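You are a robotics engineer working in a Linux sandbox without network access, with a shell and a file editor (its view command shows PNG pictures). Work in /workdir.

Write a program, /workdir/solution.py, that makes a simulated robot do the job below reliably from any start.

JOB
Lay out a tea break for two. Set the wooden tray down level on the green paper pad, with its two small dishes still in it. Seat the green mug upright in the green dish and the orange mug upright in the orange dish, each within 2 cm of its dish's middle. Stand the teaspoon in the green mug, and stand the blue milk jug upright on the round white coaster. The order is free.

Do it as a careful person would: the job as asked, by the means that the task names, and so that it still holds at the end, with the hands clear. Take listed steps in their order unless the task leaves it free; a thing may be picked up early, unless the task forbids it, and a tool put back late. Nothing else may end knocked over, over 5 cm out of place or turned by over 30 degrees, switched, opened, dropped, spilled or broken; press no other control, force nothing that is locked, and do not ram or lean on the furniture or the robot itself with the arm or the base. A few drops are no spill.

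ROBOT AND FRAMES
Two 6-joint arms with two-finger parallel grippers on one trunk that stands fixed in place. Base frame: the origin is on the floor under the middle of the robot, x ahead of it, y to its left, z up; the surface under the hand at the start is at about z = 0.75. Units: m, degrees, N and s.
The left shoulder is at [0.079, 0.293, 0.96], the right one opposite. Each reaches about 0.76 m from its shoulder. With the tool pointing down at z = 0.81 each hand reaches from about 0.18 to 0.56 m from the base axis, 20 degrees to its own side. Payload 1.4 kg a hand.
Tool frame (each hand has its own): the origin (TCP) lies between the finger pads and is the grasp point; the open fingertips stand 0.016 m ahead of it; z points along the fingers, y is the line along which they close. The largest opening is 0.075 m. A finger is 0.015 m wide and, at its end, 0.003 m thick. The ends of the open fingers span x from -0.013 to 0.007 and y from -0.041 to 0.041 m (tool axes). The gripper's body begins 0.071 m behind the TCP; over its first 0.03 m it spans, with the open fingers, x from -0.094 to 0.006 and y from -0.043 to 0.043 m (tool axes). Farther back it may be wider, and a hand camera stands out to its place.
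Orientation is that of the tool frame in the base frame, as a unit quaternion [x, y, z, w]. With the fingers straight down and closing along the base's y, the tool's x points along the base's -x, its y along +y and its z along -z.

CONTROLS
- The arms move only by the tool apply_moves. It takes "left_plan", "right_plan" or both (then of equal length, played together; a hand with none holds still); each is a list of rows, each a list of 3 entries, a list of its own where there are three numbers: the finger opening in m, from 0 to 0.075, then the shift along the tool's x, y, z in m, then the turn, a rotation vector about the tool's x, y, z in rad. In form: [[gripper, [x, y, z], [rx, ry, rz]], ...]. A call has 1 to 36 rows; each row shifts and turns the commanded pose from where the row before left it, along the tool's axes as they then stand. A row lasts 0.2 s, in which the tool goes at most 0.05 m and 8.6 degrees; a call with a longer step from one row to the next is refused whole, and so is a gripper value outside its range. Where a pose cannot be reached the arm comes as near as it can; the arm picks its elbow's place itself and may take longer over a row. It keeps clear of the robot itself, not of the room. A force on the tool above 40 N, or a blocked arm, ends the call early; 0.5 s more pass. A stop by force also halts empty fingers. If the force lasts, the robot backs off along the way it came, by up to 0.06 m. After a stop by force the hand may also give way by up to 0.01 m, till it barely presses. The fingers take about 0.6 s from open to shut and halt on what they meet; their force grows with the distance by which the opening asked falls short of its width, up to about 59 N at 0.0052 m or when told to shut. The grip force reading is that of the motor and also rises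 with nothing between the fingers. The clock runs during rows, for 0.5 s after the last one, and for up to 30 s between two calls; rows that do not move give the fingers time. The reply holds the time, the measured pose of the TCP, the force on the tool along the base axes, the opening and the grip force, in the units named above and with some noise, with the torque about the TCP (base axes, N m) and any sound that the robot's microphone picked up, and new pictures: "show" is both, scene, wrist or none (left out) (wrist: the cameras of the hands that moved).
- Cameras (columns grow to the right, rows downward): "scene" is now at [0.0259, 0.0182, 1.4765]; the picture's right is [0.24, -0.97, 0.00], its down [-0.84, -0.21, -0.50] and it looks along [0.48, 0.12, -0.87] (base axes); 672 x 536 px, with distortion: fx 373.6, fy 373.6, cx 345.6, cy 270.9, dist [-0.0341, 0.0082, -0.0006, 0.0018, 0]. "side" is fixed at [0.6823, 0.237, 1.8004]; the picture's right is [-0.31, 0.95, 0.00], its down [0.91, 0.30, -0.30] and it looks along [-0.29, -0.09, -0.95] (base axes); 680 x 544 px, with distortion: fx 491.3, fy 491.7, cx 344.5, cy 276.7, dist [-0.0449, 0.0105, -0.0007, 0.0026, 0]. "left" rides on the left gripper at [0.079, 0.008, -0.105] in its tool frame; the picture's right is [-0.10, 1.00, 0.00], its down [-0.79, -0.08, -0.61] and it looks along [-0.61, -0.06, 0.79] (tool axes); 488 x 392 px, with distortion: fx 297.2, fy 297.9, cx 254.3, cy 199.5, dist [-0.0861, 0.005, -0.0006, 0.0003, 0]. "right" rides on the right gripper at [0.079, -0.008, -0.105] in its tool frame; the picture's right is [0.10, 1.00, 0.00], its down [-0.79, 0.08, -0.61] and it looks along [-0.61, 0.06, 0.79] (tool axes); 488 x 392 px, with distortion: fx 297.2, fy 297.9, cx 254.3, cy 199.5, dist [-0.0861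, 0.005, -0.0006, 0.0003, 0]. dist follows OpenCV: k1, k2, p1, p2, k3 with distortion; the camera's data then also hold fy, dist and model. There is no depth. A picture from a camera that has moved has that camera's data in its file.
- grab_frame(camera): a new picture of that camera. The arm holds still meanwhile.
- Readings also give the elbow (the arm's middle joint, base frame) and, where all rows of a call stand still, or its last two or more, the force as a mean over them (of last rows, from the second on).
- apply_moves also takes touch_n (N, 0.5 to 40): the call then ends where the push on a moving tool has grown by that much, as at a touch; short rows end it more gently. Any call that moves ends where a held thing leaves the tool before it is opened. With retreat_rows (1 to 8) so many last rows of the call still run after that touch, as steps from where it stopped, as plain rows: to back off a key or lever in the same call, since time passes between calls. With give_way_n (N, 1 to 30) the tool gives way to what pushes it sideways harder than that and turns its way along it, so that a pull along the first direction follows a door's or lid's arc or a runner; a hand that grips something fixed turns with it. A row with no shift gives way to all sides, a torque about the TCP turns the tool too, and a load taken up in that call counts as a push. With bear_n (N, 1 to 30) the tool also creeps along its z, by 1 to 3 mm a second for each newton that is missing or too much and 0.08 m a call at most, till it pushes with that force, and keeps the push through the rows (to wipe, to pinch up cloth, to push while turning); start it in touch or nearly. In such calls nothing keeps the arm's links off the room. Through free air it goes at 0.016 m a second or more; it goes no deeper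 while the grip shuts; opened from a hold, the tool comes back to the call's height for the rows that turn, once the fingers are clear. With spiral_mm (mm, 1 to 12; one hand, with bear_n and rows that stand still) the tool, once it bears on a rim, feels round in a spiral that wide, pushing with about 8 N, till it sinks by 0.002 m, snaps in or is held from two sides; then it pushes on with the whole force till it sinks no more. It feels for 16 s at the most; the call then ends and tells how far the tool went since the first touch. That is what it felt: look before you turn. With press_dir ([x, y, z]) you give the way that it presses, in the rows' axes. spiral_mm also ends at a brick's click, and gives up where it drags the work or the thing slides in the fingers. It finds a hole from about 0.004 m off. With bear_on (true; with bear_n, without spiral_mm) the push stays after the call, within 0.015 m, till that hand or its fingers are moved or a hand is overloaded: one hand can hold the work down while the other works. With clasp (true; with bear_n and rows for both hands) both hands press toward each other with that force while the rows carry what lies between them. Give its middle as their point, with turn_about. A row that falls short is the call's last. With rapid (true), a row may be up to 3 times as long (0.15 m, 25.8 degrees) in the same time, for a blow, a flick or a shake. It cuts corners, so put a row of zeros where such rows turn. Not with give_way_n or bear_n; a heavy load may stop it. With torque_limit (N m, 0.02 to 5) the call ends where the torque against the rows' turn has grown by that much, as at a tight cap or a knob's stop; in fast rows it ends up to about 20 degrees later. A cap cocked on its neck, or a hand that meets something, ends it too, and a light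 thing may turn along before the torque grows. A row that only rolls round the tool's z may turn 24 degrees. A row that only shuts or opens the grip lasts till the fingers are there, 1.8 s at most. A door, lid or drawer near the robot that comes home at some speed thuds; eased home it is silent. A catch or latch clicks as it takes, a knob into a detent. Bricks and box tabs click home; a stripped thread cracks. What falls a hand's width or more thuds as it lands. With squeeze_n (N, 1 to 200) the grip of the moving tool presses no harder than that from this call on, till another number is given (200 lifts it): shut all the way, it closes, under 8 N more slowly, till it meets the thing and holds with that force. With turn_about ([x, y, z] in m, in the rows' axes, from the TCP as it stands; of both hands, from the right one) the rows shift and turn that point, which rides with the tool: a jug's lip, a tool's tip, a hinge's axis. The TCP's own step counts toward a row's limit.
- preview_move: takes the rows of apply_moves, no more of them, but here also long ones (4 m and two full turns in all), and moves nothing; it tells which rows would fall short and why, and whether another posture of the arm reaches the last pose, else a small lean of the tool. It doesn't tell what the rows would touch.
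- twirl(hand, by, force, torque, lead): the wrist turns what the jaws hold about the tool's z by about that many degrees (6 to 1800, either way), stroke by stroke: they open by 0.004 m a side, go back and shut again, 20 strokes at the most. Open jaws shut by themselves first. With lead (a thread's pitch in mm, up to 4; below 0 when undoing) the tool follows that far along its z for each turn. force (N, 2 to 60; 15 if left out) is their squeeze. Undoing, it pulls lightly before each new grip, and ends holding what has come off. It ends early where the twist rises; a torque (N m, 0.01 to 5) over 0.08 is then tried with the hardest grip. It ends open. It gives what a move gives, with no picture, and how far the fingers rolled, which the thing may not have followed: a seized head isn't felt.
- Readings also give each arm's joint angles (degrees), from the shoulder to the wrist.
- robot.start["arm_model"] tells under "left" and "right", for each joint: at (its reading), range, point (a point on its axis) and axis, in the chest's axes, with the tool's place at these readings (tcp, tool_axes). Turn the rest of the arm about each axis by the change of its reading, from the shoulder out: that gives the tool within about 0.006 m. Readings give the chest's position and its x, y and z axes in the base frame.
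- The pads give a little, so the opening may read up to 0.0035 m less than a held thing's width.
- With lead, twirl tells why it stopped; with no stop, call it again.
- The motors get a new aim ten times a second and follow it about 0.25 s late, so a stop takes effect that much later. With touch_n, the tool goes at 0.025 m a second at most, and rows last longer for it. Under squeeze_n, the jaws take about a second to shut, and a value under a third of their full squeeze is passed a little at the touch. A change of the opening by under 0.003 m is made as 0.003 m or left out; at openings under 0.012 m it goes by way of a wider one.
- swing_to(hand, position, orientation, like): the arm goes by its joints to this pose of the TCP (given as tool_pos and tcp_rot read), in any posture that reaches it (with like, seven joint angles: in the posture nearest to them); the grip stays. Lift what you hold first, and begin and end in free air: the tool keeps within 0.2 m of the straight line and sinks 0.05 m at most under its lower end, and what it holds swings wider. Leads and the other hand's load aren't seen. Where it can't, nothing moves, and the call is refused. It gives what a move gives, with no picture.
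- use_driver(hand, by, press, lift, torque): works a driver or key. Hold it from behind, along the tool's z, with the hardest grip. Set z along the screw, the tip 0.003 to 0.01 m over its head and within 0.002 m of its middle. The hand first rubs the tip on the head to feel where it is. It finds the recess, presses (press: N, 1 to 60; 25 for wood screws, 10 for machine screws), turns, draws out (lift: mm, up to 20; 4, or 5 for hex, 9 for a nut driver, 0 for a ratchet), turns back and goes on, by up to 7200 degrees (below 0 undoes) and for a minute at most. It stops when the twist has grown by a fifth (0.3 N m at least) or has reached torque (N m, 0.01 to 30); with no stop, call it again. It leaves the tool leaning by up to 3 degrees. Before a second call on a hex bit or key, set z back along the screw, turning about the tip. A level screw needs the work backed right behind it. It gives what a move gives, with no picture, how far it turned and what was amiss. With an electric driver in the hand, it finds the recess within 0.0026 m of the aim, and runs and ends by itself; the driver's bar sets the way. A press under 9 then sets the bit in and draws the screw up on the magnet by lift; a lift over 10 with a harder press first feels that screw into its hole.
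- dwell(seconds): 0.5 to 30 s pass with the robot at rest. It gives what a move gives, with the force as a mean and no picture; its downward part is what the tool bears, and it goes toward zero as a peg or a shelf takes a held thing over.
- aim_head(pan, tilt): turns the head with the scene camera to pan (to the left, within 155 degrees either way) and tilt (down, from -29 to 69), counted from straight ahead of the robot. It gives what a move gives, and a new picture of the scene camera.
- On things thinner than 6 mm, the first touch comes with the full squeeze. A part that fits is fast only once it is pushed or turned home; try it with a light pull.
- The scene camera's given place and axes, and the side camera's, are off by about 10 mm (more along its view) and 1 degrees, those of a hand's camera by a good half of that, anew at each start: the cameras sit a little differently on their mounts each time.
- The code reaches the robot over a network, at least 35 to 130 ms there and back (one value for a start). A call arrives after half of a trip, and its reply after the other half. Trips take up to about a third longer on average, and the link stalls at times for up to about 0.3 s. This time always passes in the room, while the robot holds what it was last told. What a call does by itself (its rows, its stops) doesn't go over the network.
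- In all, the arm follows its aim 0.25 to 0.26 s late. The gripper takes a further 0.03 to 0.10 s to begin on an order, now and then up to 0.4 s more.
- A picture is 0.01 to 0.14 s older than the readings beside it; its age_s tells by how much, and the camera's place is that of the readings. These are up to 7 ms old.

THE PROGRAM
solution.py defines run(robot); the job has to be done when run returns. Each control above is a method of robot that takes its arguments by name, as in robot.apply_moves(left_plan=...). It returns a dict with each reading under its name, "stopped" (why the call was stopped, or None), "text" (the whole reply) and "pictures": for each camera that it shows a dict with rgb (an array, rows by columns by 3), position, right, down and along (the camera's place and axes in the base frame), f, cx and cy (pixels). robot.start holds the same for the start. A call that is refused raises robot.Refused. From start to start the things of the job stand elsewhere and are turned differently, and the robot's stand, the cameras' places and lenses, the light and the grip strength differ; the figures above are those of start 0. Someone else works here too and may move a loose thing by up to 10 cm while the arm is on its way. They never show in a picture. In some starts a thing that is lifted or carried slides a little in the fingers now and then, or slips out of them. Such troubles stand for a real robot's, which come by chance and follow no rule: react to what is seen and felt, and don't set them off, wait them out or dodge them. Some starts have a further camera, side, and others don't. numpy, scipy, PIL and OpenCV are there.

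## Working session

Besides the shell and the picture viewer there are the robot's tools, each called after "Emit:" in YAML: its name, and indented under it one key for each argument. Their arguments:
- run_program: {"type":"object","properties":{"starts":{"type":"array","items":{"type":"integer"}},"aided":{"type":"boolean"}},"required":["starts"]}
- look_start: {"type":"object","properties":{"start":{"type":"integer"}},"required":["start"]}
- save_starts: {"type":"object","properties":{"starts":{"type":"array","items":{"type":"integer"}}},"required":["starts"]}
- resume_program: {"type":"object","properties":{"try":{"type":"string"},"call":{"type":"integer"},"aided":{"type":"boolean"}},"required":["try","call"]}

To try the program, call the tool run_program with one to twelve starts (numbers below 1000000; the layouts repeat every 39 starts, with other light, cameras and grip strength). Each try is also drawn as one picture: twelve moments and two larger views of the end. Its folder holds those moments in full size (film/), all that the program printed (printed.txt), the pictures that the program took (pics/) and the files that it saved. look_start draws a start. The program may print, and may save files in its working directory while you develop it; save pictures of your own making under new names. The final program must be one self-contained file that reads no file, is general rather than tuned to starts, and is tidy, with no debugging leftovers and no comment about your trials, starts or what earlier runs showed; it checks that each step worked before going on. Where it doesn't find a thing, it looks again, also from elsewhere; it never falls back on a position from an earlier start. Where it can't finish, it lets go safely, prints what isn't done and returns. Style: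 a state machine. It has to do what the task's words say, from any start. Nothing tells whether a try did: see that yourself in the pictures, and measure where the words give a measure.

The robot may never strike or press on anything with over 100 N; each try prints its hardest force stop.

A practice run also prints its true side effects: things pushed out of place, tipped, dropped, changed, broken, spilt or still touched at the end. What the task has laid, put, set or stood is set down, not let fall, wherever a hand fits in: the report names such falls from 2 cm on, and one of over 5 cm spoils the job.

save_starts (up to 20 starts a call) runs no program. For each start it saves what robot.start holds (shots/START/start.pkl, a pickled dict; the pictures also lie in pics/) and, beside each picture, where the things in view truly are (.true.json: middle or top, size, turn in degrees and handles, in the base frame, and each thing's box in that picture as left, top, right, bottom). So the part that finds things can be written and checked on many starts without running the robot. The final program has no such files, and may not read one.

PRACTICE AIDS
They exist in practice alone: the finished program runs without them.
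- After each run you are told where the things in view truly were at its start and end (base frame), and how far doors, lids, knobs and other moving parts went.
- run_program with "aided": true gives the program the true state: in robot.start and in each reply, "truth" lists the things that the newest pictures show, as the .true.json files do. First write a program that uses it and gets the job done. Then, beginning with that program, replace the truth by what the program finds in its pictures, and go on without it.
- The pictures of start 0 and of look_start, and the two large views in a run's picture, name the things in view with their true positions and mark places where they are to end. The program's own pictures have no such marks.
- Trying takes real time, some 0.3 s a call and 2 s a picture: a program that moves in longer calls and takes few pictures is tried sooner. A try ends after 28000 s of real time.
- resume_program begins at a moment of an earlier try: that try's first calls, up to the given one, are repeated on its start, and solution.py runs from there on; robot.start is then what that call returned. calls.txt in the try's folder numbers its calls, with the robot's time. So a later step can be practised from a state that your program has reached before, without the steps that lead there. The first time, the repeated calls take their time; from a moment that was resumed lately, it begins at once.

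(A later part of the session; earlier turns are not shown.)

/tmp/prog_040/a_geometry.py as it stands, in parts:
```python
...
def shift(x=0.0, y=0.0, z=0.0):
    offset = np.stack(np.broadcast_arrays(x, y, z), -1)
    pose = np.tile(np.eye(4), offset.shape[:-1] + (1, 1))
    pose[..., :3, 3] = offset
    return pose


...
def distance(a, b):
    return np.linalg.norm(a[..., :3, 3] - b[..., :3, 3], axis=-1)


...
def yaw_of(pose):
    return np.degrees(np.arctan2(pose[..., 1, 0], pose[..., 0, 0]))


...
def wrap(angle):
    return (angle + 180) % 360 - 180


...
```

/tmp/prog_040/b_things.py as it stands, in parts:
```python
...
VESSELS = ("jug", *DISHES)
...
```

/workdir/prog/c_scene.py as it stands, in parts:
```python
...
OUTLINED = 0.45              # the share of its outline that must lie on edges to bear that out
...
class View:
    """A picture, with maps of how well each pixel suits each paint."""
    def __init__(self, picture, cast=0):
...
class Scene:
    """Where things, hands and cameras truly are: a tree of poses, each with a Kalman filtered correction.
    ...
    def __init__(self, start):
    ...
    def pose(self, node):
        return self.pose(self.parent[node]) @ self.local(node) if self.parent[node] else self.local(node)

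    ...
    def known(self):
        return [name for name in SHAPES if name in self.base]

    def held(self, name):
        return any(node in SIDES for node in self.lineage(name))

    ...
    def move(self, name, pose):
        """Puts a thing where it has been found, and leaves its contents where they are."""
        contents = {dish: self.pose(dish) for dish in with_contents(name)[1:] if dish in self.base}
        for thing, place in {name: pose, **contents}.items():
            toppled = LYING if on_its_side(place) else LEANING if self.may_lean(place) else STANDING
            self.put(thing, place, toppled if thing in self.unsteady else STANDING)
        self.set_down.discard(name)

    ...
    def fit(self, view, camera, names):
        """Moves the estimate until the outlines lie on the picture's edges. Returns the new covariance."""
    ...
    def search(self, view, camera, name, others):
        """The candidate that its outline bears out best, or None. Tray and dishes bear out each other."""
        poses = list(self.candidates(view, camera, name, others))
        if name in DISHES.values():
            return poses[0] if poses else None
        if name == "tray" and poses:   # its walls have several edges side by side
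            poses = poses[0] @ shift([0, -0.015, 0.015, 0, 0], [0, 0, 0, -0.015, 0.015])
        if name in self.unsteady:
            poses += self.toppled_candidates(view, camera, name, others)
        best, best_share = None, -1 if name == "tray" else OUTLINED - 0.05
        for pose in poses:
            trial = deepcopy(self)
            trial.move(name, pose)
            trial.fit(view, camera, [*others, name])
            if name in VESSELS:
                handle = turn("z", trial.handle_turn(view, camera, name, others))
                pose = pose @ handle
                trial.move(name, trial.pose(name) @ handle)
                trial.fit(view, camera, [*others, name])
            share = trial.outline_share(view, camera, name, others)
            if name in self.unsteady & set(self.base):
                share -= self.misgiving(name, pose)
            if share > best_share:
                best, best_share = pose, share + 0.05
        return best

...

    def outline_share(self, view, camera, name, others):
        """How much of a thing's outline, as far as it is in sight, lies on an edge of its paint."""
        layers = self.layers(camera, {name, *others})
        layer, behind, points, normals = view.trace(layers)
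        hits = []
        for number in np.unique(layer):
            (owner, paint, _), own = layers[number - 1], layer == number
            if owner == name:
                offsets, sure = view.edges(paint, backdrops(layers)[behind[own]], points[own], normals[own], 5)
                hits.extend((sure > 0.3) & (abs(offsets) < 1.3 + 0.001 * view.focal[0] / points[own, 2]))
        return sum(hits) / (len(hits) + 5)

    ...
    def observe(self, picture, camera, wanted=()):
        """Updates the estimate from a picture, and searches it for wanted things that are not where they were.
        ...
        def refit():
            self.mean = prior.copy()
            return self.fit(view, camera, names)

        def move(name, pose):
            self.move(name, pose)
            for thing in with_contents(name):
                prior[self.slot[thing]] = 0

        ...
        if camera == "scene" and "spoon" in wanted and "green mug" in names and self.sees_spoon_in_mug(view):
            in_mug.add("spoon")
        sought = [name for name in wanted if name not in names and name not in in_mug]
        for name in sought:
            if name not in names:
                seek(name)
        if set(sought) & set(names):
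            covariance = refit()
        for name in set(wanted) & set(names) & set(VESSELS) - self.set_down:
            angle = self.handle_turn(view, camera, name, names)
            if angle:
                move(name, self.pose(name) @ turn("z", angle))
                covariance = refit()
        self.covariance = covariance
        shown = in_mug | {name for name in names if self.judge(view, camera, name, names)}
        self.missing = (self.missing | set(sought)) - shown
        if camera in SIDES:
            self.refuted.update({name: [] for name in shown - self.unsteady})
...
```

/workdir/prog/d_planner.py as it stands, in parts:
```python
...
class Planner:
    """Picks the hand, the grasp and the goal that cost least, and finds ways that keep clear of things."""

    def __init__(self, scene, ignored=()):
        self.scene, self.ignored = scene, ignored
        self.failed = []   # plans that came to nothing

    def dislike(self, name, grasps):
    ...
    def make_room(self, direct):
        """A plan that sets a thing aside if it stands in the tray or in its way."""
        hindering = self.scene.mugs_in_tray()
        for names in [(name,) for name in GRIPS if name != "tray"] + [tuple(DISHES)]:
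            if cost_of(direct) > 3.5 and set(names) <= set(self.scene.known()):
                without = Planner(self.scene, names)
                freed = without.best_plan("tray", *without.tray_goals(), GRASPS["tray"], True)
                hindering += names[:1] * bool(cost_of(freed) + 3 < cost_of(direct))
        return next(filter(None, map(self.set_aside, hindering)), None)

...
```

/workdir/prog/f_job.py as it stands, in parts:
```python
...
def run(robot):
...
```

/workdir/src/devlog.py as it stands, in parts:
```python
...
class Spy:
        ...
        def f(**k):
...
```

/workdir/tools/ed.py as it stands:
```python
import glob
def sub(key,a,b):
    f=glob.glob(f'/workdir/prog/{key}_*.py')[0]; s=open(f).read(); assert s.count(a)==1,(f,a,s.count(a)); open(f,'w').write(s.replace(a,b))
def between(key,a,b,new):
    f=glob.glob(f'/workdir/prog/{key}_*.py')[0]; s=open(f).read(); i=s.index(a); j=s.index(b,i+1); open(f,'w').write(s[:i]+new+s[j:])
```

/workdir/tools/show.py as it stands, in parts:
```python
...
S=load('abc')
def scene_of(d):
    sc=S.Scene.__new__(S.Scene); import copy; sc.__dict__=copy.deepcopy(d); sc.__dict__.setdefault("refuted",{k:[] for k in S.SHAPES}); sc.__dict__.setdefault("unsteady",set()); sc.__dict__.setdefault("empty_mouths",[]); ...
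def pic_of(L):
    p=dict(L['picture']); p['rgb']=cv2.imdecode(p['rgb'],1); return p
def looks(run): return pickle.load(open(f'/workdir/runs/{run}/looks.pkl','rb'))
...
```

View /workdir/out/m1.png

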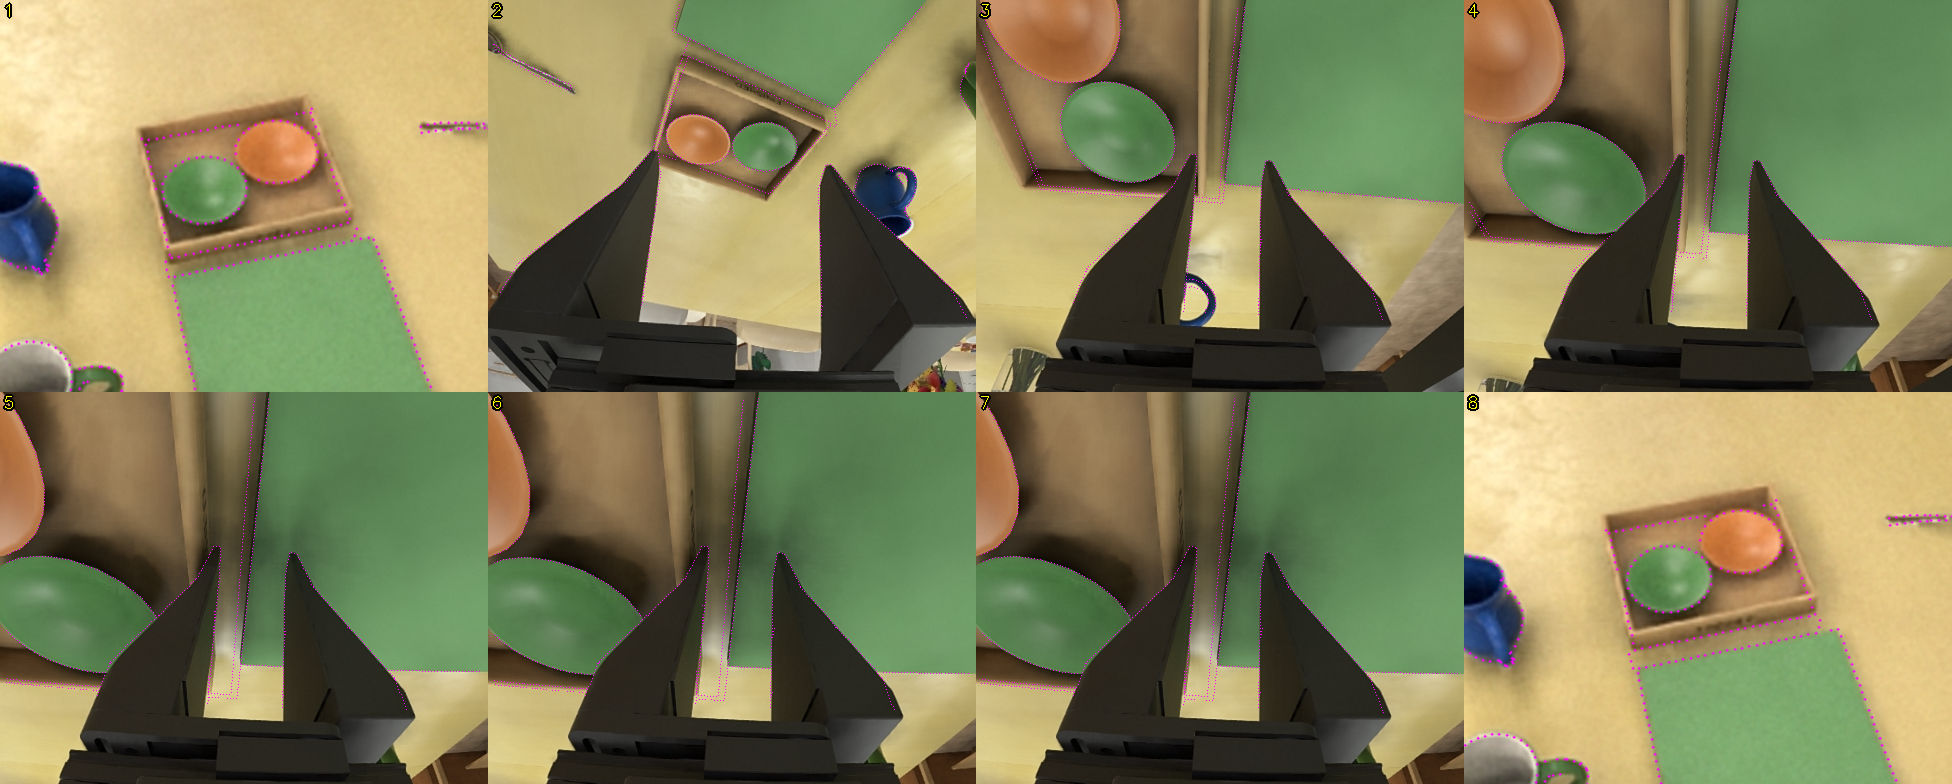

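```bash
cd /workdir && sed -n 60,150p prog/b_things.py; sed -n 1,224p prog/c_scene.py
```

```text
STEM_X, STEM_HALF, STEM_Z = np.transpose([(SPOON_END, 0.004, 0.002), (-0.098, 0.0048, 0.008), (-0.073, 0.0035, 0.012),
                                          (-0.043, 0.002, 0.013), (-0.021, 0.002, 0.0105)])
SPOON_UPRIGHT = turn("y", 90) @ shift(-SPOON_TIP, 0, -0.009)   # standing on its tip
TURNED_OVER = shift(z=0.0117) @ turn("y", 3) @ turn("x", 180)   # lying with the back of its bowl up
ABOVE_MOUTH = lathe((MUG_RADIUS, MUG_HEIGHT), (0.06, 0.135))   # where its stem may be once it leans in a mug
END_FOR_END = shift(z=MUG_HEIGHT) @ turn("x", 180)


def mug_shape(paint):
    body = lathe((0.0328, 0), (0.0373, 0.005), (0.0395, 0.0965))
    wall = lathe((0.034, 0.015), (0.036, 0.045), (0.038, 0.08), count=20)
    mouth = lathe((0.031, 0.095), (0.02, 0.095), count=12)
    return Shape(
        parts=[(paint, [body] + tube(handle_sections(*MUG_HANDLE, 0.0045, 0.007))),
               ("mouth", [ring(0.038, 0.0965)]), ("clay", [ring(0.033, 0)])],
        probes=[Probe(paint, wall, facing=wall * (1, 1, 0)), Probe("mouth", mouth, facing=mouth * (0, 0, 1))],
        solids=[(0, 0, 0, MUG_RADIUS, 0, MUG_HEIGHT), (0.055, 0.015, 0, 0.007, 0.025, 0.09)],
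        level=3, weight=3.2, lying=((89, 64),))


def jug_shape():
    spout = [(-0.038, y, 0.1005) for y in (-0.003, 0.003)]
    body = [lathe((0.0247, 0), (0.0325, 0.02), (0.0371, 0.038), (0.0345, 0.055), (0.0297, 0.074)),
            lathe((0.0297, 0.074), (0.028, 0.085)), np.vstack([lathe((0.028, 0.085), (0.0303, 0.1005)), spout])]
    return Shape(
        parts=[("blue", body + tube(handle_sections(0.04, 0.065, 0.032, 0.027, 0.004, 0.006)))],
        probes=[Probe("blue", lathe((0.019, 0.008), (0.031, 0.038), (0.024, 0.097), count=16))],
        solids=[(0, 0, 0, 0.037, 0, 0.062), (0, 0, 0, 0.03, 0.062, 0.1), (-0.03, 0.004, 0, 0.005, 0.085, 0.1),
                (0.05, 0.02, 0, 0.006, 0.034, 0.096)],
        level=3, weight=3.0, lying=((76, 60), (96, 68)))


def spoon_shape():
    bowl = np.vstack([ring(1, 0.0105) * (SPOON_TIP, 0.0145, 1), ring(1, 0.002) * (0.011, 0.007, 1)])
    stem = tube([np.array([(x, y, z + dz) for y in (-half, half) for dz in (-0.001, 0.001)])
                 for x, half, z in zip(STEM_X, STEM_HALF, STEM_Z)])
    along = np.linspace(SPOON_END + 0.006, -0.03, 20)
    spine = np.c_[along, 0 * along, np.interp(along, STEM_X, STEM_Z)]
    return Shape(
        parts=[("steel", [bowl] + stem)],
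        probes=[Probe("steel", ring(0.008, 0.01, 14), [ring(radius, 0.01, 14) for radius in (-0.03, 0.03)]),
                Probe("steel", spine, [spine + (0, y, 0) for y in (-0.013, 0.013)])],
        solids=[(-0.056, 0.056, 0, 0.006, 0, 0.014), (0, 0.007, 0, 0.015, 0, 0.012)],
        level=1, yaws=range(0, 360, 2), weight=0.3, findable=0.55)


def tray_shape():
    out = np.sign(oblong(1, 1, 0)) * (abs(oblong(1, 1, 0)) == 1)
    foot, top = oblong(*TRAY_HALF, 0), oblong(*TRAY_HALF, 0.03)
    return Shape(
        parts=[("wood", [np.vstack([oblong(0.083, 0.099, z) for z in (0, 0.029)])]),
               ("shade", [oblong(0.079, 0.094, 0.029)])],
        probes=[Probe("wood", foot - 0.003 * out + (0, 0, 0.011), [foot + 0.008 * out], out + (0, 0, 0.2)),
                Probe("wood", top - 0.006 * out - (0, 0, 0.002), [top + 0.007 * out], (0, 0, 0.2) - out)],
        solids=[(0, *TRAY_HALF, 0, 0, 0.03)],
        level=1, yaws=range(-90, 90, 5), weight=4.2)


def dish_shape(paint):
    return Shape(
        parts=[(paint, [ring(0.045, 0.0185)])],
        probes=[Probe(paint, ring(0.035, 0.015), [ring(0.054, 0.018)], against="shade")],
        solids=[(0, 0, 0, 0.036, 0, 0.011), (0, 0, 0, 0.045, 0.011, 0.018)],
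        level=2)


def pad_shape():
    return Shape(
        parts=[("paper", [oblong(*PAD_HALF + 0.001, PAD_HEIGHT)])],
        probes=[Probe("paper", ring(0.098, PAD_HEIGHT, 24)),
                Probe("paper", oblong(*PAD_HALF - 0.011, PAD_HEIGHT), [oblong(*PAD_HALF + 0.011, PAD_HEIGHT)])],
        solids=[(0, *PAD_HALF, 0, 0, PAD_HEIGHT)],
        level=0, yaws=range(-90, 90, 4))


def coaster_shape():
    return Shape(
        parts=[("white", [ring(0.047, COASTER_HEIGHT)])],
        probes=[Probe("white", ring(0.04, COASTER_HEIGHT), [ring(0.056, COASTER_HEIGHT)])],
        solids=[(0, 0, 0, 0.047, 0, COASTER_HEIGHT)],
        level=0)


SHAPES = {"jug": jug_shape(), "green mug": mug_shape("green"), "orange mug": mug_shape("orange"),
          "green dish": dish_shape("mint"), "orange dish": dish_shape("peach"), "tray": tray_shape(),
          "pad": pad_shape(), "coaster": coaster_shape(), "spoon": spoon_shape()}
DISHES = {"green mug": "green dish", "orange mug": "orange dish"}
SUPPORTS = {"tray": "pad", **DISHES, "jug": "coaster", "spoon": "green mug"}   # in the order of the work
VESSELS = ("jug", *DISHES)
PLATE_HALF, PLATE_TOP = (0.15, 0.45), 0.89   # the plate on which the arms stand

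# ---------------------------------------------------------------- seeing

# Each paint as log red over green, log blue over green and log brightness, all relative to the table top.
PAINTS = {"table": (0, 0, 0), "paper": (-0.42, -0.03, -0.14), "green": (-0.62, -0.4, -0.8),
          "orange": (0.54, -0.8, -0.8), "mint": (-0.48, -0.1, -0.28), "peach": (0.34, -0.15, -0.35),
          "blue": (-0.62, 0.87, -1.0), "white": (-0.09, 0.34, 0.19), "wood": (0.12, 0, -0.2),
          "mouth": (-0.05, 0.26, -0.3), "steel": (-0.02, 0.3, -0.4), "dark": (-0.08, 0.3, -1.5),
          "shade": (0.2, 0.05, -0.85), "clay": (0, 0.11, -0.45)}
MUG_ENDS = ("clay", "mouth")   # the paints of a mug's foot and of its inside
FOUND, IN_SIGHT = 0.6, 0.3   # the least match, and the least share in sight, at which a thing counts as seen
OUTLINED = 0.45              # the share of its outline that must lie on edges to bear that out


def contrast_axis(paint, behind):
    """Weights that turn the difference between two paints into 1, trusting hue more than brightness."""
    change = np.subtract(paint, behind)
    weighted = change * (1, 0.6, 0.15)
    return weighted / np.maximum((weighted * change).sum(-1, keepdims=True), 1e-3)


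def backdrops(layers):
    """The colour behind a thing that stands on the bare table, or before each of the layers."""
    return np.array([PAINTS["table"]] + [PAINTS[paint or "table"] for _, paint, _ in layers])


def log_colours(rgb):
    red, green, blue = np.moveaxis(np.log(rgb.astype(np.float32) + 6), 2, 0)
    return np.dstack([red - green - 0.09, blue - green + 0.35, green - 5.3])


def colour_cast(picture):
    """By how much the hue of the table top in a picture is off. Overexposed parts of it tell nothing."""
    rgb = picture["rgb"][::4, ::4]
    colour = log_colours(rgb)
    table = (abs(colour) < (0.16, 0.12, 0.5)).all(2)
    telling = table & (rgb.max(2) < 252)
    if telling.mean() < 0.05:
        return np.zeros(3)
    return np.median(colour[telling], 0) * (1, 1, 0) * telling.sum() / table.sum()


class View:
    """A picture, with maps of how well each pixel suits each paint."""

    def __init__(self, picture, cast=0):
        self.rgb = picture["rgb"].astype(np.float32)
        self.size = np.array(self.rgb.shape[1::-1])
        self.focal = np.array([picture["f"], picture.get("fy", picture["f"])])
        self.centre = np.array([picture["cx"], picture["cy"]])
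        self.distortion = picture.get("dist", np.zeros(5))
        axes = Rotation.from_matrix(np.transpose([picture[key] for key in ("right", "down", "along")]))
        self.given_pose = frame(picture["position"], axes.as_matrix())
        self.colour = log_colours(cv2.GaussianBlur(self.rgb, (0, 0), 0.7)) - np.float32(cast)
        u, v, light = np.moveaxis(self.colour, 2, 0)
        greenish, reddish = ramp(u, -0.15, -0.3) * ramp(v, 0.4, 0.25), ramp(u, 0.14, 0.24)
        grey = ramp(v, 0.08, 0.18) * ramp(abs(u + 0.04), 0.24, 0.16)
        woody = ramp(u, -0.08, 0) * ramp(u, 0.5, 0.38)
        self.maps = {"paper": greenish, "mint": greenish, "green": ramp(u + 0.15 * v, -0.1, -0.22) * ramp(v, 0.2, 0.1),
                     "peach": reddish * ramp(u - 0.8 * v + 0.3 * light, -0.05, 0.1), "orange": reddish,
                     "blue": ramp(v - u, 0.6, 0.9) * ramp(v, 0.35, 0.5), "white": grey * ramp(light, -0.7, -0.4),
                     "mouth": grey * ramp(light, -2.2, -1.7), "steel": ramp(v, -0.15, -0.05) * ramp(abs(u), 0.3, 0.2),
                     "wood": woody, "shade": woody, "dark": ramp(light, -0.4, -0.8),
                     "clay": ramp(abs(u), 0.14, 0.08) * ramp(abs(v - 0.11), 0.1, 0.06) * ramp(light, -1.1, -0.8),
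                     "table": ramp(abs(u), 0.16, 0.12) * ramp(v, 0.11, 0.08) * ramp(light, -0.8, -0.6)}

    def pixels(self, points):
        x, y = np.moveaxis(points[..., :2] / np.maximum(points[..., 2:], 1e-3), -1, 0)
        k1, k2, p1, p2 = self.distortion[:4]
        r2 = np.minimum(x * x + y * y, 2.0)
        k = 1 + k1 * r2 + k2 * r2 * r2
        return np.stack([x * k + 2 * p1 * x * y + p2 * (r2 + 2 * x * x),
                         y * k + 2 * p2 * x * y + p1 * (r2 + 2 * y * y)], -1) * self.focal + self.centre

    def inside(self, pixels, border=1):
        return ((pixels > border) & (pixels < self.size - 1 - border)).all(-1)

    def sample(self, image, pixels):
        return cv2.remap(image, pixels.astype(np.float32), None, cv2.INTER_LINEAR, borderMode=cv2.BORDER_REPLICATE)

    def match(self, probes, poses, hidden):
        """For poses in the camera's frame: how well the probes suit the picture, and the share of them in sight."""
        scores, shares = [], []
        for probe in probes:
            points = transform(poses, probe.points)
            pixels = self.pixels(points)
            weight = np.ones(points.shape[:2])
            if probe.facing is not None:
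                facing = probe.facing @ np.swapaxes(poses[:, :3, :3], 1, 2)
                cosine = -(facing * points).sum(2) / np.linalg.norm(facing, axis=2) / np.linalg.norm(points, axis=2)
                weight = ramp(cosine, 0.03, 0.2)
            seen = weight * self.inside(pixels) * (points[..., 2] > 0.03) * (self.sample(hidden, pixels) == 0)
            suits = self.sample(self.maps[probe.paint], pixels)
            for beside in (self.pixels(transform(poses, others)) for others in probe.beside):
                seen *= self.inside(beside) * (self.sample(hidden, beside) == 0)
                change = self.sample(self.colour, pixels) - self.sample(self.colour, beside)
                contrast = change @ contrast_axis(PAINTS[probe.paint], PAINTS[probe.against])
                suits = np.minimum(suits, ramp(contrast, 0.05, 0.35))
            scores.append(((seen * suits).sum(1) + FOUND) / (seen.sum(1) + 1))
            shares.append(seen.sum(1) / np.maximum(weight.sum(1), 1e-6))
        return (np.min(scores, 0) + np.mean(scores, 0)) / 2, np.mean(shares, 0)

    def ranking(self, probes, poses, hidden):
        """The indices of the poses, from the best match down. A match counts for less if little of it is in sight."""
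        parts = [part for part in np.array_split(poses, 1 + len(poses) // 4000) if len(part)]
        results = [self.match(probes, part, hidden) for part in parts]
        return np.argsort(np.concatenate([[]] + [(0.3 - score) * np.sqrt(share) for score, share in results]))

    def coverage(self, poses, *gains):
        """For poses of a can in the camera's frame: the sum of one map over each of its faces."""
        total = 0
        for (points, normals), gain in zip(can_faces(), gains):
            points, normals = transform(poses, points), normals @ np.swapaxes(poses[:, :3, :3], 1, 2)
            area, pixels = -(normals * points).sum(2) / np.linalg.norm(points, axis=2), self.pixels(points)
            total += (area.clip(0) * self.inside(pixels) * (points[..., 2] > 0.03) * self.sample(gain, pixels)).sum(1)
        return total

    @staticmethod
    def outlines(pieces):
        """The corners of each convex piece's outline, in the camera's frame."""
        for piece in pieces:
            piece = piece[piece[:, 2] > 0.02]
            flat = (piece[:, :2] / piece[:, 2:]).astype(np.float32)
            if len(piece) > 2 and (flat.min(0) < 1.5).all() and (flat.max(0) > -1.5).all():
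                corners = cv2.convexHull(flat, returnPoints=False)[:, 0]
                yield piece[np.r_[corners, corners[0]]]

    def draw(self, layers):
        """For layers (owner, paint, pieces) from back to front: the number of the one that each pixel shows."""
        index = np.zeros(self.rgb.shape[:2], np.uint8)
        for number, (_, _, pieces) in enumerate(layers, 1):
            for corners in self.outlines(pieces):
                eighths = np.round(np.clip(self.pixels(corners), -3000, 3000) * 8).astype(np.int32)
                cv2.fillPoly(index, [eighths], number, shift=3)
        return index

    def trace(self, layers, spacing=4):
        """Samples the outlines that stay in sight: their layer, the layer behind, the point and its normal."""
        samples = [np.zeros((0, 6))]
        for number, (_, paint, pieces) in enumerate(layers, 1):
            for corners in self.outlines(pieces if paint else ()):
                sides = np.diff(np.clip(self.pixels(corners), -3000, 3000), axis=0)
                lengths = np.hypot(*sides.T) + 1e-9
                ends = np.r_[0, np.cumsum(lengths)]
                way = np.arange(spacing / 2, ends[-1], spacing)
                k = np.searchsorted(ends, way) - 1
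                share = ((way - ends[k]) / lengths[k])[:, None]
                share = share * corners[k, 2:] / (share * corners[k, 2:] + (1 - share) * corners[k + 1, 2:])
                samples.append(np.c_[np.full(len(k), number), corners[k] + (corners[k + 1] - corners[k]) * share,
                                     sides[k, ::-1] * (1, -1) / lengths[k, None]])
        samples = np.vstack(samples)
        samples = samples[self.inside(self.pixels(samples[:, 1:4]), 5)]
        layer, points, normals = samples[:, 0].astype(int), samples[:, 1:4], samples[:, 4:]
        index, pixels = self.draw(layers), self.pixels(points)
        deep, within, behind, far = (index[tuple(np.round(pixels + off * normals).astype(int).T[::-1])]
                                     for off in (-3, -1, 2.5, 4.5))
        free = (within == layer) & (deep <= layer) & (behind < layer) & (far < layer)
        return layer[free], behind[free], points[free], normals[free]

    def edges(self, paint, behind, points, normals, reach):
        """Looks across one outline for a paint's edge: how many pixels out it lies, and how sure that is."""
        pixels = self.pixels(points)

        def across(image, offsets):
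            return self.sample(image, pixels[:, None] + normals[:, None] * offsets[..., None])

        wide = np.arange(-reach - 4, reach + 5.0)[None]
        level = (across(self.colour, wide) * contrast_axis(PAINTS[paint], behind)[:, None]).sum(2)
        step = cv2.filter2D(level, -1, np.array([[0.2, 0.4, 0.4, 0, -0.4, -0.4, -0.2]]))
        suits = across(self.maps[paint], wide)
        peak = (step[:, 4:-4] >= step[:, 3:-5]) & (step[:, 4:-4] >= step[:, 5:-3])
        sure = peak * ramp(step[:, 4:-4], 0.05, 0.55) * np.maximum(suits[:, 3:-5], suits[:, 2:-6])
        offsets, rows, expected, slack = wide[0, 4:-4], np.arange(len(pixels)), 0, reach
        if reach > 5:   # the whole outline votes on where it has shifted to
            shifts = np.transpose(grid(*[np.linspace(-reach, reach, 25)] * 2))
            shifts = shifts[np.hypot(*shifts.T) <= reach]
            slack = 2 + reach / 8
            widened = cv2.dilate(sure, np.ones((1, 1 + 2 * int(slack / 2)), np.uint8))
            votes = widened[rows, np.round(shifts @ normals.T).astype(int) + reach].sum(1)
            expected = normals @ shifts[np.argmax(votes * (1 - 0.3 * (shifts ** 2).sum(1) / reach ** 2)), :, None]
        nearness = np.exp(-0.7 * ((offsets - expected) / slack) ** 2) * np.ones_like(sure)
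        best = np.argmax(sure * nearness, 1)
        fine = offsets[best, None] + np.arange(-3, 3.1, 0.5)
        strip = across(self.rgb, fine)
        slope = -(np.diff(strip, axis=1) * (strip[:, :3].mean(1) - strip[:, -3:].mean(1))[:, None]).sum(2)
        slope = np.maximum(slope, 0) ** 2 + 1e-6
        sure = sure[rows, best] * (nearness[rows, best] > 0.1)
        return (slope * (fine[:, 1:] - 0.25)).sum(1) / slope.sum(1), sure * (sure > 0.2)


def changed_share(before, after):
    """How much of the disc in a square patch shows colours that were nowhere near there before."""
    after = after - np.median(after - before, (0, 1))
    near = np.ones((3, 3), np.uint8)
    excess = np.maximum(after - cv2.dilate(before, near), cv2.erode(before, near) - after)
    disc = cv2.getStructuringElement(cv2.MORPH_ELLIPSE, before.shape[:2]) > 0
    return (excess.max(2) > 0.06)[disc].mean()


def spread(shifts, turns):
    """Standard deviations of a step, from millimetres and degrees."""
    return np.r_[np.broadcast_to(shifts, 3) / 1000, np.radians(np.broadcast_to(turns, 3))]


CAMERA_ERROR, MOUNT_ERROR = spread((8, 8, 14), 0.9), spread((3, 3, 6), 0.5)
JOINT_ERROR, FLEX = np.radians((0.8, 0.6, 0.6, 2.0, 2.0, 3.0)), spread(1.5, 0.7)
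STANDING, IN_HAND = spread((12, 12, 0.5), (0.3, 0.3, 12)), spread((4, 1, 7), (2, 3, 2))
SET_DOWN, LEANING, LYING = spread((4, 4, 1.5), (1.5, 1.5, 4)), spread(10, 12), spread((10, 3, 10), (2, 10, 8))
DRIFT, SLIDE = spread((1, 1, 0.1), (0.05, 0.05, 1)), spread((1.5, 0.3, 2), (0.7, 1, 0.7))


class Scene:
    """Where things, hands and cameras truly are: a tree of poses, each with a Kalman filtered correction.

    A hand's pose is its reading, corrected for constant errors of the joints and for a flex that
    changes with the posture. Every picture is fitted with all of these at once.
    """

    def __init__(self, start):
        nodes = [*SHAPES, *SIDES, *(side + " joints" for side in SIDES),
                 *(name + " camera" for name in (*SIDES, "scene", "side"))]
        self.slot = {node: slice(6 * i, 6 * i + 6) for i, node in enumerate(nodes)}
        self.mean, self.covariance = np.zeros(6 * len(nodes)), np.eye(6 * len(nodes))
        self.parent, self.base, self.lever, self.joints, self.gap = {}, {}, {}, {}, {}
        self.missing = set(SHAPES)
```

```bash
cd /workdir && cat > /tmp/r5.py <<'E'
import sys,glob,copy; sys.path.insert(0,'tools')
from show import *
def probe(run,idx=None,maxn=6):
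    LK=looks(run); n=0
    for i,L in enumerate(LK):
        sc=scene_of(L['after'])
        if 'tray' not in sc.base or sc.held('tray') or 'tray' in sc.set_down: 
            if n: break
            continue
        if i==0: continue
        n+=1
        if n>maxn: break
        p=pic_of(L); cam=L['camera']; view=S.View(p,np.median(sc.casts[cam],0))
        names=[k for k in sc.known() if k not in sc.missing]
        if 'tray' not in names: continue
        out=['%.2f'%sc.outline_share(view,cam,'tray',names)]
        for x,y in((0,0),(-.018,0),(.018,0),(0,-.018),(0,.018)):
            t=copy.deepcopy(sc); t.move('tray',sc.pose('tray')@S.shift(x,y)); t.fit(view,cam,names)
            d=(np.linalg.inv(sc.pose('tray'))@t.pose('tray'))[:2,3]*1000
            out.append('%.2f(%3d %3d)'%(t.outline_share(view,cam,'tray',names),*d))
        print(run[-4:],i,cam[:2],*out,flush=True)
for r in sys.argv[1:]: probe(r)
E
OMP_NUM_THREADS=1 python3 /tmp/r5.py 041_start1104 041_start1101 041_start1103 041_start1108 041_start1109
```

```text
1104 1 sc 0.63 0.59(  0   0) 0.62( -2   0) 0.76( 18   0) 0.55(  0  -3) 0.50(  0   4)
1104 2 ri 0.56 0.86( 17   0) 0.57( -2   0) 0.83( 18   0) 0.58(  0  -3) 0.85( 17   1)
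1104 3 ri 0.40 0.61( 19   0) 0.34( 13   0) 0.58( 20   0) 0.58( 19  -5) 0.53( 18   1)
1104 4 ri 0.48 0.44(  0   1) 0.44(  0   1) 0.60( 20   1) 0.42(  0  -4) 0.43(  0   3)
1104 5 ri 0.42 0.27(  7   1) 0.34( -1  -3) 0.62( 20  -3) 0.40(  0   0) 0.26(  7   4)
1104 6 ri 0.41 0.37( 12   1) 0.33(  0   0) 0.64( 20  -3) 0.42(  0  -1) 0.39(  0   2)
1101 1 sc 0.74 0.73(  0   0) 0.76( -2   0) 0.73(  1   0) 0.70(  0  -2) 0.75(  0   3)
1101 2 ri 0.79 0.66(  0   9) 0.65(  0   9) 0.39( 17   9) 0.81(  0  -1) 0.65(  0  10)
1101 3 ri 0.64 0.72( -3   1) 0.71( -4   1) 0.71( -2   1) 0.69( -3   0) 0.71( -3   3)
1101 4 ri 0.68 0.57( -5   1) 0.57( -5   1) 0.66(  0   0) 0.63(  0  -1) 0.54( -5   3)
1101 5 ri 0.67 0.73(  0   0) 0.54( -5  -2) 0.49(  2   0) 0.74(  0  -3) 0.73(  0   2)
1103 1 sc 0.73 0.75(  0   0) 0.76( -2   0) 0.72(  2   0) 0.75(  0  -2) 0.76(  0   2)
1103 2 si 0.87 0.86(  0   0) 0.88( -1   0) 0.88(  1   0) 0.86(  0  -1) 0.89(  0   2)
1103 3 le 0.84 0.87(  0   0) 0.80(  0   0) 0.88(  2   0) 0.88(  0  -1) 0.84(  0   1)
1103 4 sc 0.74 0.75(  0   0) 0.75( -2   0) 0.73(  1   0) 0.74(  0  -2) 0.71(  0   1)
1103 5 ri 0.00 0.00(  0   0) 0.00(-17   0) 0.00( 18   0) 0.00(  0 -17) 0.00(  0  18)
1103 6 sc 0.69 0.67(  0   0) 0.62( -1   0) 0.65(  1   0) 0.64(  0 -13) 0.65(  0   3)
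1108 1 sc 0.82 0.80(  0   0) 0.80( -1   0) 0.53( 22   0) 0.82(  0  -1) 0.78(  0   2)
1108 2 ri 0.90 0.91(  0   0) 0.91( -1   0) 0.62( 25   0) 0.92(  0  -1) 0.90(  0   1)
1108 3 ri 0.75 0.90(  0   1) 0.90(  0   1) 0.60(  7   1) 0.83(  0   0) 0.92(  0   2)
1108 4 ri 0.65 0.69(  0   0) 0.74(  0   0) 0.64(  7   0) 0.68(  0  -1) 0.60(  0   3)
1108 5 sc 0.78 0.77(  1   0) 0.79(  0   0) 0.78(  2   0) 0.79(  1  -2) 0.76(  0   1)
1108 6 ri 0.90 0.91(  0   0) 0.90( -1   0) 0.89(  0   0) 0.90(  0  -1) 0.89(  0   0)
1109 1 sc 0.75 0.76(  0   0) 0.74( -1   0) 0.78(  2   0) 0.75(  0  -2) 0.76(  0   2)
1109 2 ri 0.91 0.91(  0   0) 0.91( -1   0) 0.91(  0   0) 0.91(  0  -2) 0.91(  0   1)
1109 3 ri 0.87 0.86(  0   0) 0.83(  0   0) 0.88(  0   0) 0.86(  0  -1) 0.85(  0   1)
1109 4 ri 0.93 0.95(  0   0) 0.95(  0   0) 0.95(  1   0) 0.95(  0  -1) 0.80(  0  11)
1109 5 ri 0.85 0.86( -1   0) 0.70( -8   0) 0.88(  0   0) 0.45( -3 -15) 0.90( -1   1)
```

```bash
cd /workdir && cat > /tmp/e3.py <<'E'
import sys; sys.path.insert(0,'tools')
from ed import *
sub('c','''    def outline_share(self, view, camera, name, others):
''','''    def better_tray_pose(self, view, camera, names):
        """A pose a little to one side that the tray's outline bears out clearly better, or None."""
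        pose, options = self.pose("tray"), [(self.outline_share(view, camera, "tray", names) + 0.1, None)]
        for beside in pose @ TRAY_SIDESTEPS[1:]:
            trial = deepcopy(self)
            trial.move("tray", beside)
            trial.fit(view, camera, names)
            share, fitted = trial.outline_share(view, camera, "tray", names), trial.pose("tray")
            options.append((share, fitted) if distance(fitted, pose) > 0.008 else (share + 0.1, None))
        share, best = max(options, key=lambda option: option[0])
        return best if share > OUTLINED else None

    def outline_share(self, view, camera, name, others):
''')
sub('c','''        if name == "tray" and poses:   # its walls have several edges side by side
            poses = poses[0] @ shift([0, -0.015, 0.015, 0, 0], [0, 0, 0, -0.015, 0.015])
''','''        if name == "tray" and poses:
            poses = poses[0] @ TRAY_SIDESTEPS
''')
sub('c','''OUTLINED = 0.45              # the share of its outline that must lie on edges to bear that out
''','''OUTLINED = 0.45              # the share of its outline that must lie on edges to bear that out
# The tray's walls and their shadows show several edges side by side, so its fit is started from several places.
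TRAY_SIDESTEPS = shift([0, -0.017, 0.017, 0, 0], [0, 0, 0, -0.017, 0.017])
''')
sub('c','''        for name in set(wanted) & set(names) & set(VESSELS) - self.set_down:
''','''        if "tray" in set(names) - self.set_down and not self.held("tray"):
            pose = self.better_tray_pose(view, camera, names)
            if pose is not None:
                move("tray", pose)
                covariance = refit()
        for name in set(wanted) & set(names) & set(VESSELS) - self.set_down:
''')
sub('d','''    def __init__(self, scene, ignored=()):
        self.scene, self.ignored = scene, ignored
        self.failed = []   # plans that came to nothing
''','''    def __init__(self, scene, ignored=(), failed=()):
        self.scene, self.ignored = scene, ignored
        self.failed = list(failed)   # plans that came to nothing
''')
sub('d','''without = Planner(self.scene, names)''','''without = Planner(self.scene, names, self.failed)''')
E
python3 /tmp/e3.py; awk 'length>120' prog/*.py
cat > /tmp/r6.py <<'E'
import sys,glob,copy; sys.path.insert(0,'tools')
from show import *
_b=S.Scene.better_tray_pose; CUR=[0]
def b(s,view,camera,names):
    t0=time.time(); r=_b(s,view,camera,names)
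    if r is not None: print('   SWITCH',CUR[0],np.round((np.linalg.inv(s.pose('tray'))@r)[:2,3]*1000),round(S.wrap(S.yaw_of(r)-S.yaw_of(s.pose('tray')))),flush=True)
    T.append(time.time()-t0)
    return r
S.Scene.better_tray_pose=b; T=[]
for d in sorted(sum((glob.glob(f'runs/{a}*') for a in sys.argv[1:]),[])):
    run=d.split('/')[1]; LK=looks(run); n=0
    for i,L in enumerate(LK):
        sc=scene_of(L['before'])
        if 'tray' in sc.base and (sc.held('tray') or 'tray' in sc.set_down): continue
        n+=1
        if n>9: break
        CUR[0]=(run,i,L['camera']); sc.observe(pic_of(L),L['camera'],L['wanted'])
    del LK
print(len(T),np.mean(T),max(T))
E
OMP_NUM_THREADS=1 python3 /tmp/r6.py 041 & OMP_NUM_THREADS=1 python3 /tmp/r6.py 040 ; wait
```

```text
   SWITCH ('041_start1104', 2, 'right') [18.  0.] 2
   SWITCH ('041_start1104', 3, 'right') [19.  2.] 2
   SWITCH ('041_start1104', 4, 'right') [20.  1.] 2
   SWITCH ('041_start1104', 5, 'right') [21.  1.] 2
   SWITCH ('041_start1104', 6, 'right') [21.  0.] 1
   SWITCH ('041_start1104', 7, 'right') [21. -1.] 2
   SWITCH ('041_start1104', 8, 'scene') [23. -1.] 1
90 0.6371017615000407 1.1757831573486328
87 0.6828942874382282 1.173616886138916
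```

```bash
cd /workdir && head -34 runs/041_start1108/notes.txt | cut -c1-170; echo; head -50 runs/041_start1109/notes.txt | grep -v "^  L[0-9]*.. $" | cut -c1-170
```

```text
begin c0 t0 
  L0sc MISSING ['jug', 'spoon']
survey c1 t0 
  L1sc MISSING []
calibrate c4 t13 tray r [ 248 -523 1016] gap75.1
  L2ri 
approach c6 t25 tray r [ 404 -138 1004] gap75.1 cost4.0 tilt20
  L3ri 
  L4ri 
grasp c12 t42 tray r [549 -41 814] gap29.5 off[  0   1 -39   0  -1  -1]
   STOPPED 13 stopped in row 9 (right hand): the force on the tool passed its limit 
recover c13 t45 tray r [546 -34 770] gap29.5
back_off c13 t45 tray r [546 -34 770] gap29.5 off[ 8  7  4 -1  1  1]
survey c18 t60 
  L5sc 
approach c21 t72 orange mug* r [ 250 -522 1011] gap29.5 cost0.6 tilt0
  L6ri 
  L7ri 
  L8ri 
grasp c27 t88 orange mug* r [ 431 -199  872] gap39.6 off[ -1   1 -39   0   0   0]
  L9ri 
  L10ri 
lift c32 t96 orange mug* r [ 434 -198  832] gap8.5 off[0 0 0 0 0 0]
  L11ri 
carry c34 t99 orange mug* r [ 436 -196  867] gap8.5
  L12sc 
  L13ri 
set_down c37 t102 orange mug* r [ 405 -346  865] gap7.7
  L14ri 
  L15ri 
let_go c42 t110 orange mug* r [ 407 -349  831] gap7.7 off[4 1 1]
  L16ri 
survey c46 t117 
  L17sc 

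begin c0 t0 
  L0sc MISSING ['coaster', 'green mug', 'jug']
survey c1 t0 
  L1sc MISSING []
calibrate c4 t12 tray r [ 250 -519 1019] gap75.1
approach c6 t22 tray r [ 425 -115 1008] gap75.1 cost4.8 tilt45
grasp c10 t29 tray r [ 622 -101  805] gap29.9 off[ -4   0 -38   0   0   0]
lift c13 t34 tray r [ 646 -101  775] gap5.4 off[0 0 0 0 0 0]
set_down c15 t38 tray* r [648 -99 808] gap5.4
let_go c23 t49 tray* r [660 -99 778] gap5.4 off[7 1 6]
survey c27 t56 
approach c29 t62 tray r [ 249 -519 1018] gap25.5 cost4.7 tilt45
grasp c33 t71 tray r [630 -99 807] gap29.6 off[ -3   3 -40   0   0   0]
lift c36 t77 tray r [ 657 -101  778] gap5.4 off[0 0 0 0 0 0]
set_down c38 t80 tray* r [ 658 -100  809] gap5.4
let_go c46 t91 tray* r [672 -98 780] gap5.4 off[7 3 6]
survey c50 t98 
approach c52 t104 tray r [ 249 -520 1019] gap25.5 cost5.2 tilt45
grasp c56 t113 tray r [638 -99 809] gap29.6 off[ -3   2 -41   0   0   0]
lift c59 t118 tray r [ 666 -100  780] gap5.4 off[0 0 0 0 0 0]
set_down c61 t122 tray* r [669 -99 813] gap5.4
let_go c69 t133 tray* r [684 -99 781] gap5.4 off[7 1 7]
survey c73 t140 
```

```bash
cd /workdir && sed -n 1,112p runs/041_start1109/notes.txt | cut -c1-120 | tr '\n' ';' | sed 's/;  L/ L/g' | tr ';' '\n'; OMP_NUM_THREADS=1 python3 tools/show.py 041_start1109 5 6 7 8 9 10 11 12
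```

```text
begin c0 t0  L0sc MISSING ['coaster', 'green mug', 'jug']
survey c1 t0  L1sc MISSING []
calibrate c4 t12 tray r [ 250 -519 1019] gap75.1 L2ri 
approach c6 t22 tray r [ 425 -115 1008] gap75.1 cost4.8 tilt45 L3ri  L4ri 
grasp c10 t29 tray r [ 622 -101  805] gap29.9 off[ -4   0 -38   0   0   0] L5ri 
lift c13 t34 tray r [ 646 -101  775] gap5.4 off[0 0 0 0 0 0] L6ri 
set_down c15 t38 tray* r [648 -99 808] gap5.4 L7ri  L8ri  L9ri 
let_go c23 t49 tray* r [660 -99 778] gap5.4 off[7 1 6] L10ri 
survey c27 t56  L11sc 
approach c29 t62 tray r [ 249 -519 1018] gap25.5 cost4.7 tilt45 L12ri  L13ri 
grasp c33 t71 tray r [630 -99 807] gap29.6 off[ -3   3 -40   0   0   0] L14ri 
lift c36 t77 tray r [ 657 -101  778] gap5.4 off[0 0 0 0 0 0] L15ri 
set_down c38 t80 tray* r [ 658 -100  809] gap5.4 L16ri  L17ri  L18ri 
let_go c46 t91 tray* r [672 -98 780] gap5.4 off[7 3 6] L19ri 
survey c50 t98  L20sc 
approach c52 t104 tray r [ 249 -520 1019] gap25.5 cost5.2 tilt45 L21ri  L22ri 
grasp c56 t113 tray r [638 -99 809] gap29.6 off[ -3   2 -41   0   0   0] L23ri 
lift c59 t118 tray r [ 666 -100  780] gap5.4 off[0 0 0 0 0 0] L24ri 
set_down c61 t122 tray* r [669 -99 813] gap5.4 L25ri  L26ri  L27ri 
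let_go c69 t133 tray* r [684 -99 781] gap5.4 off[7 1 7] L28ri 
survey c73 t140  L29sc 
approach c75 t146 tray r [ 250 -520 1018] gap25.5 cost6.0 tilt44 L30ri  L31ri  L32ri 
grasp c81 t156 tray r [ 648 -103  807] gap29.6 off[ -2  -1 -38   0   0   0] L33ri  L34ri 
lift c86 t164 tray r [ 674 -101  779] gap5.4 off[0 0 0 0 0 0] L35ri 
set_down c88 t167 tray* r [676 -99 810] gap5.4 L36ri  L37ri  L38ri 
let_go c101 t202 tray* r [697 -97 779] gap5.4 off[5 3 8] L39ri 
survey c107 t218  L40sc 
approach c109 t225 tray r [ 251 -518 1017] gap25.5 cost6.6 tilt49 L41ri  L42ri  L43ri 
grasp c115 t235 tray r [ 666 -100  809] gap29.6 off[ -7   0 -39   0  -1   0] L44ri  L45ri 
lift c120 t242 tray r [692 -99 781] gap5.4 off[0 0 0 0 0 0] L46ri 
carry c122 t246 tray r [693 -98 815] gap5.4 L47sc  L48ri  L49ri  L50ri  L51ri 
set_down c131 t261 tray r [476 -80 795] gap5.4 L52ri  L53ri  L54ri 
let_go c139 t274 tray r [499 -71 782] gap5.4 off[29 14 35] L55ri 
survey c143 t284  L56sc 
calibrate c145 t290 tray l [ 250  524 1019] gap75.1 L57le 
approach c147 t296 tray l [ 399  123 1012] gap75.1 cost0.8 tilt7 L58le  L59le 
grasp c151 t304 tray l [471  28 824] gap29.6 off[  0   0 -41  -1   0   0] L60le 
lift c154 t309 tray l [475  24 783] gap5.4 off[0 0 0 0 0 0] L61le 
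carry c156 t312 tray l [478  22 816] gap5.4 L62sc  L63le  L64le 
set_down c161 t318 tray l [379   0 809] gap5.4 L65le  L66le  L67le 
let_go c169 t329 tray l [380   1 783] gap5.4 off[1 2 6] L68le 
survey c173 t336  L69sc 
```

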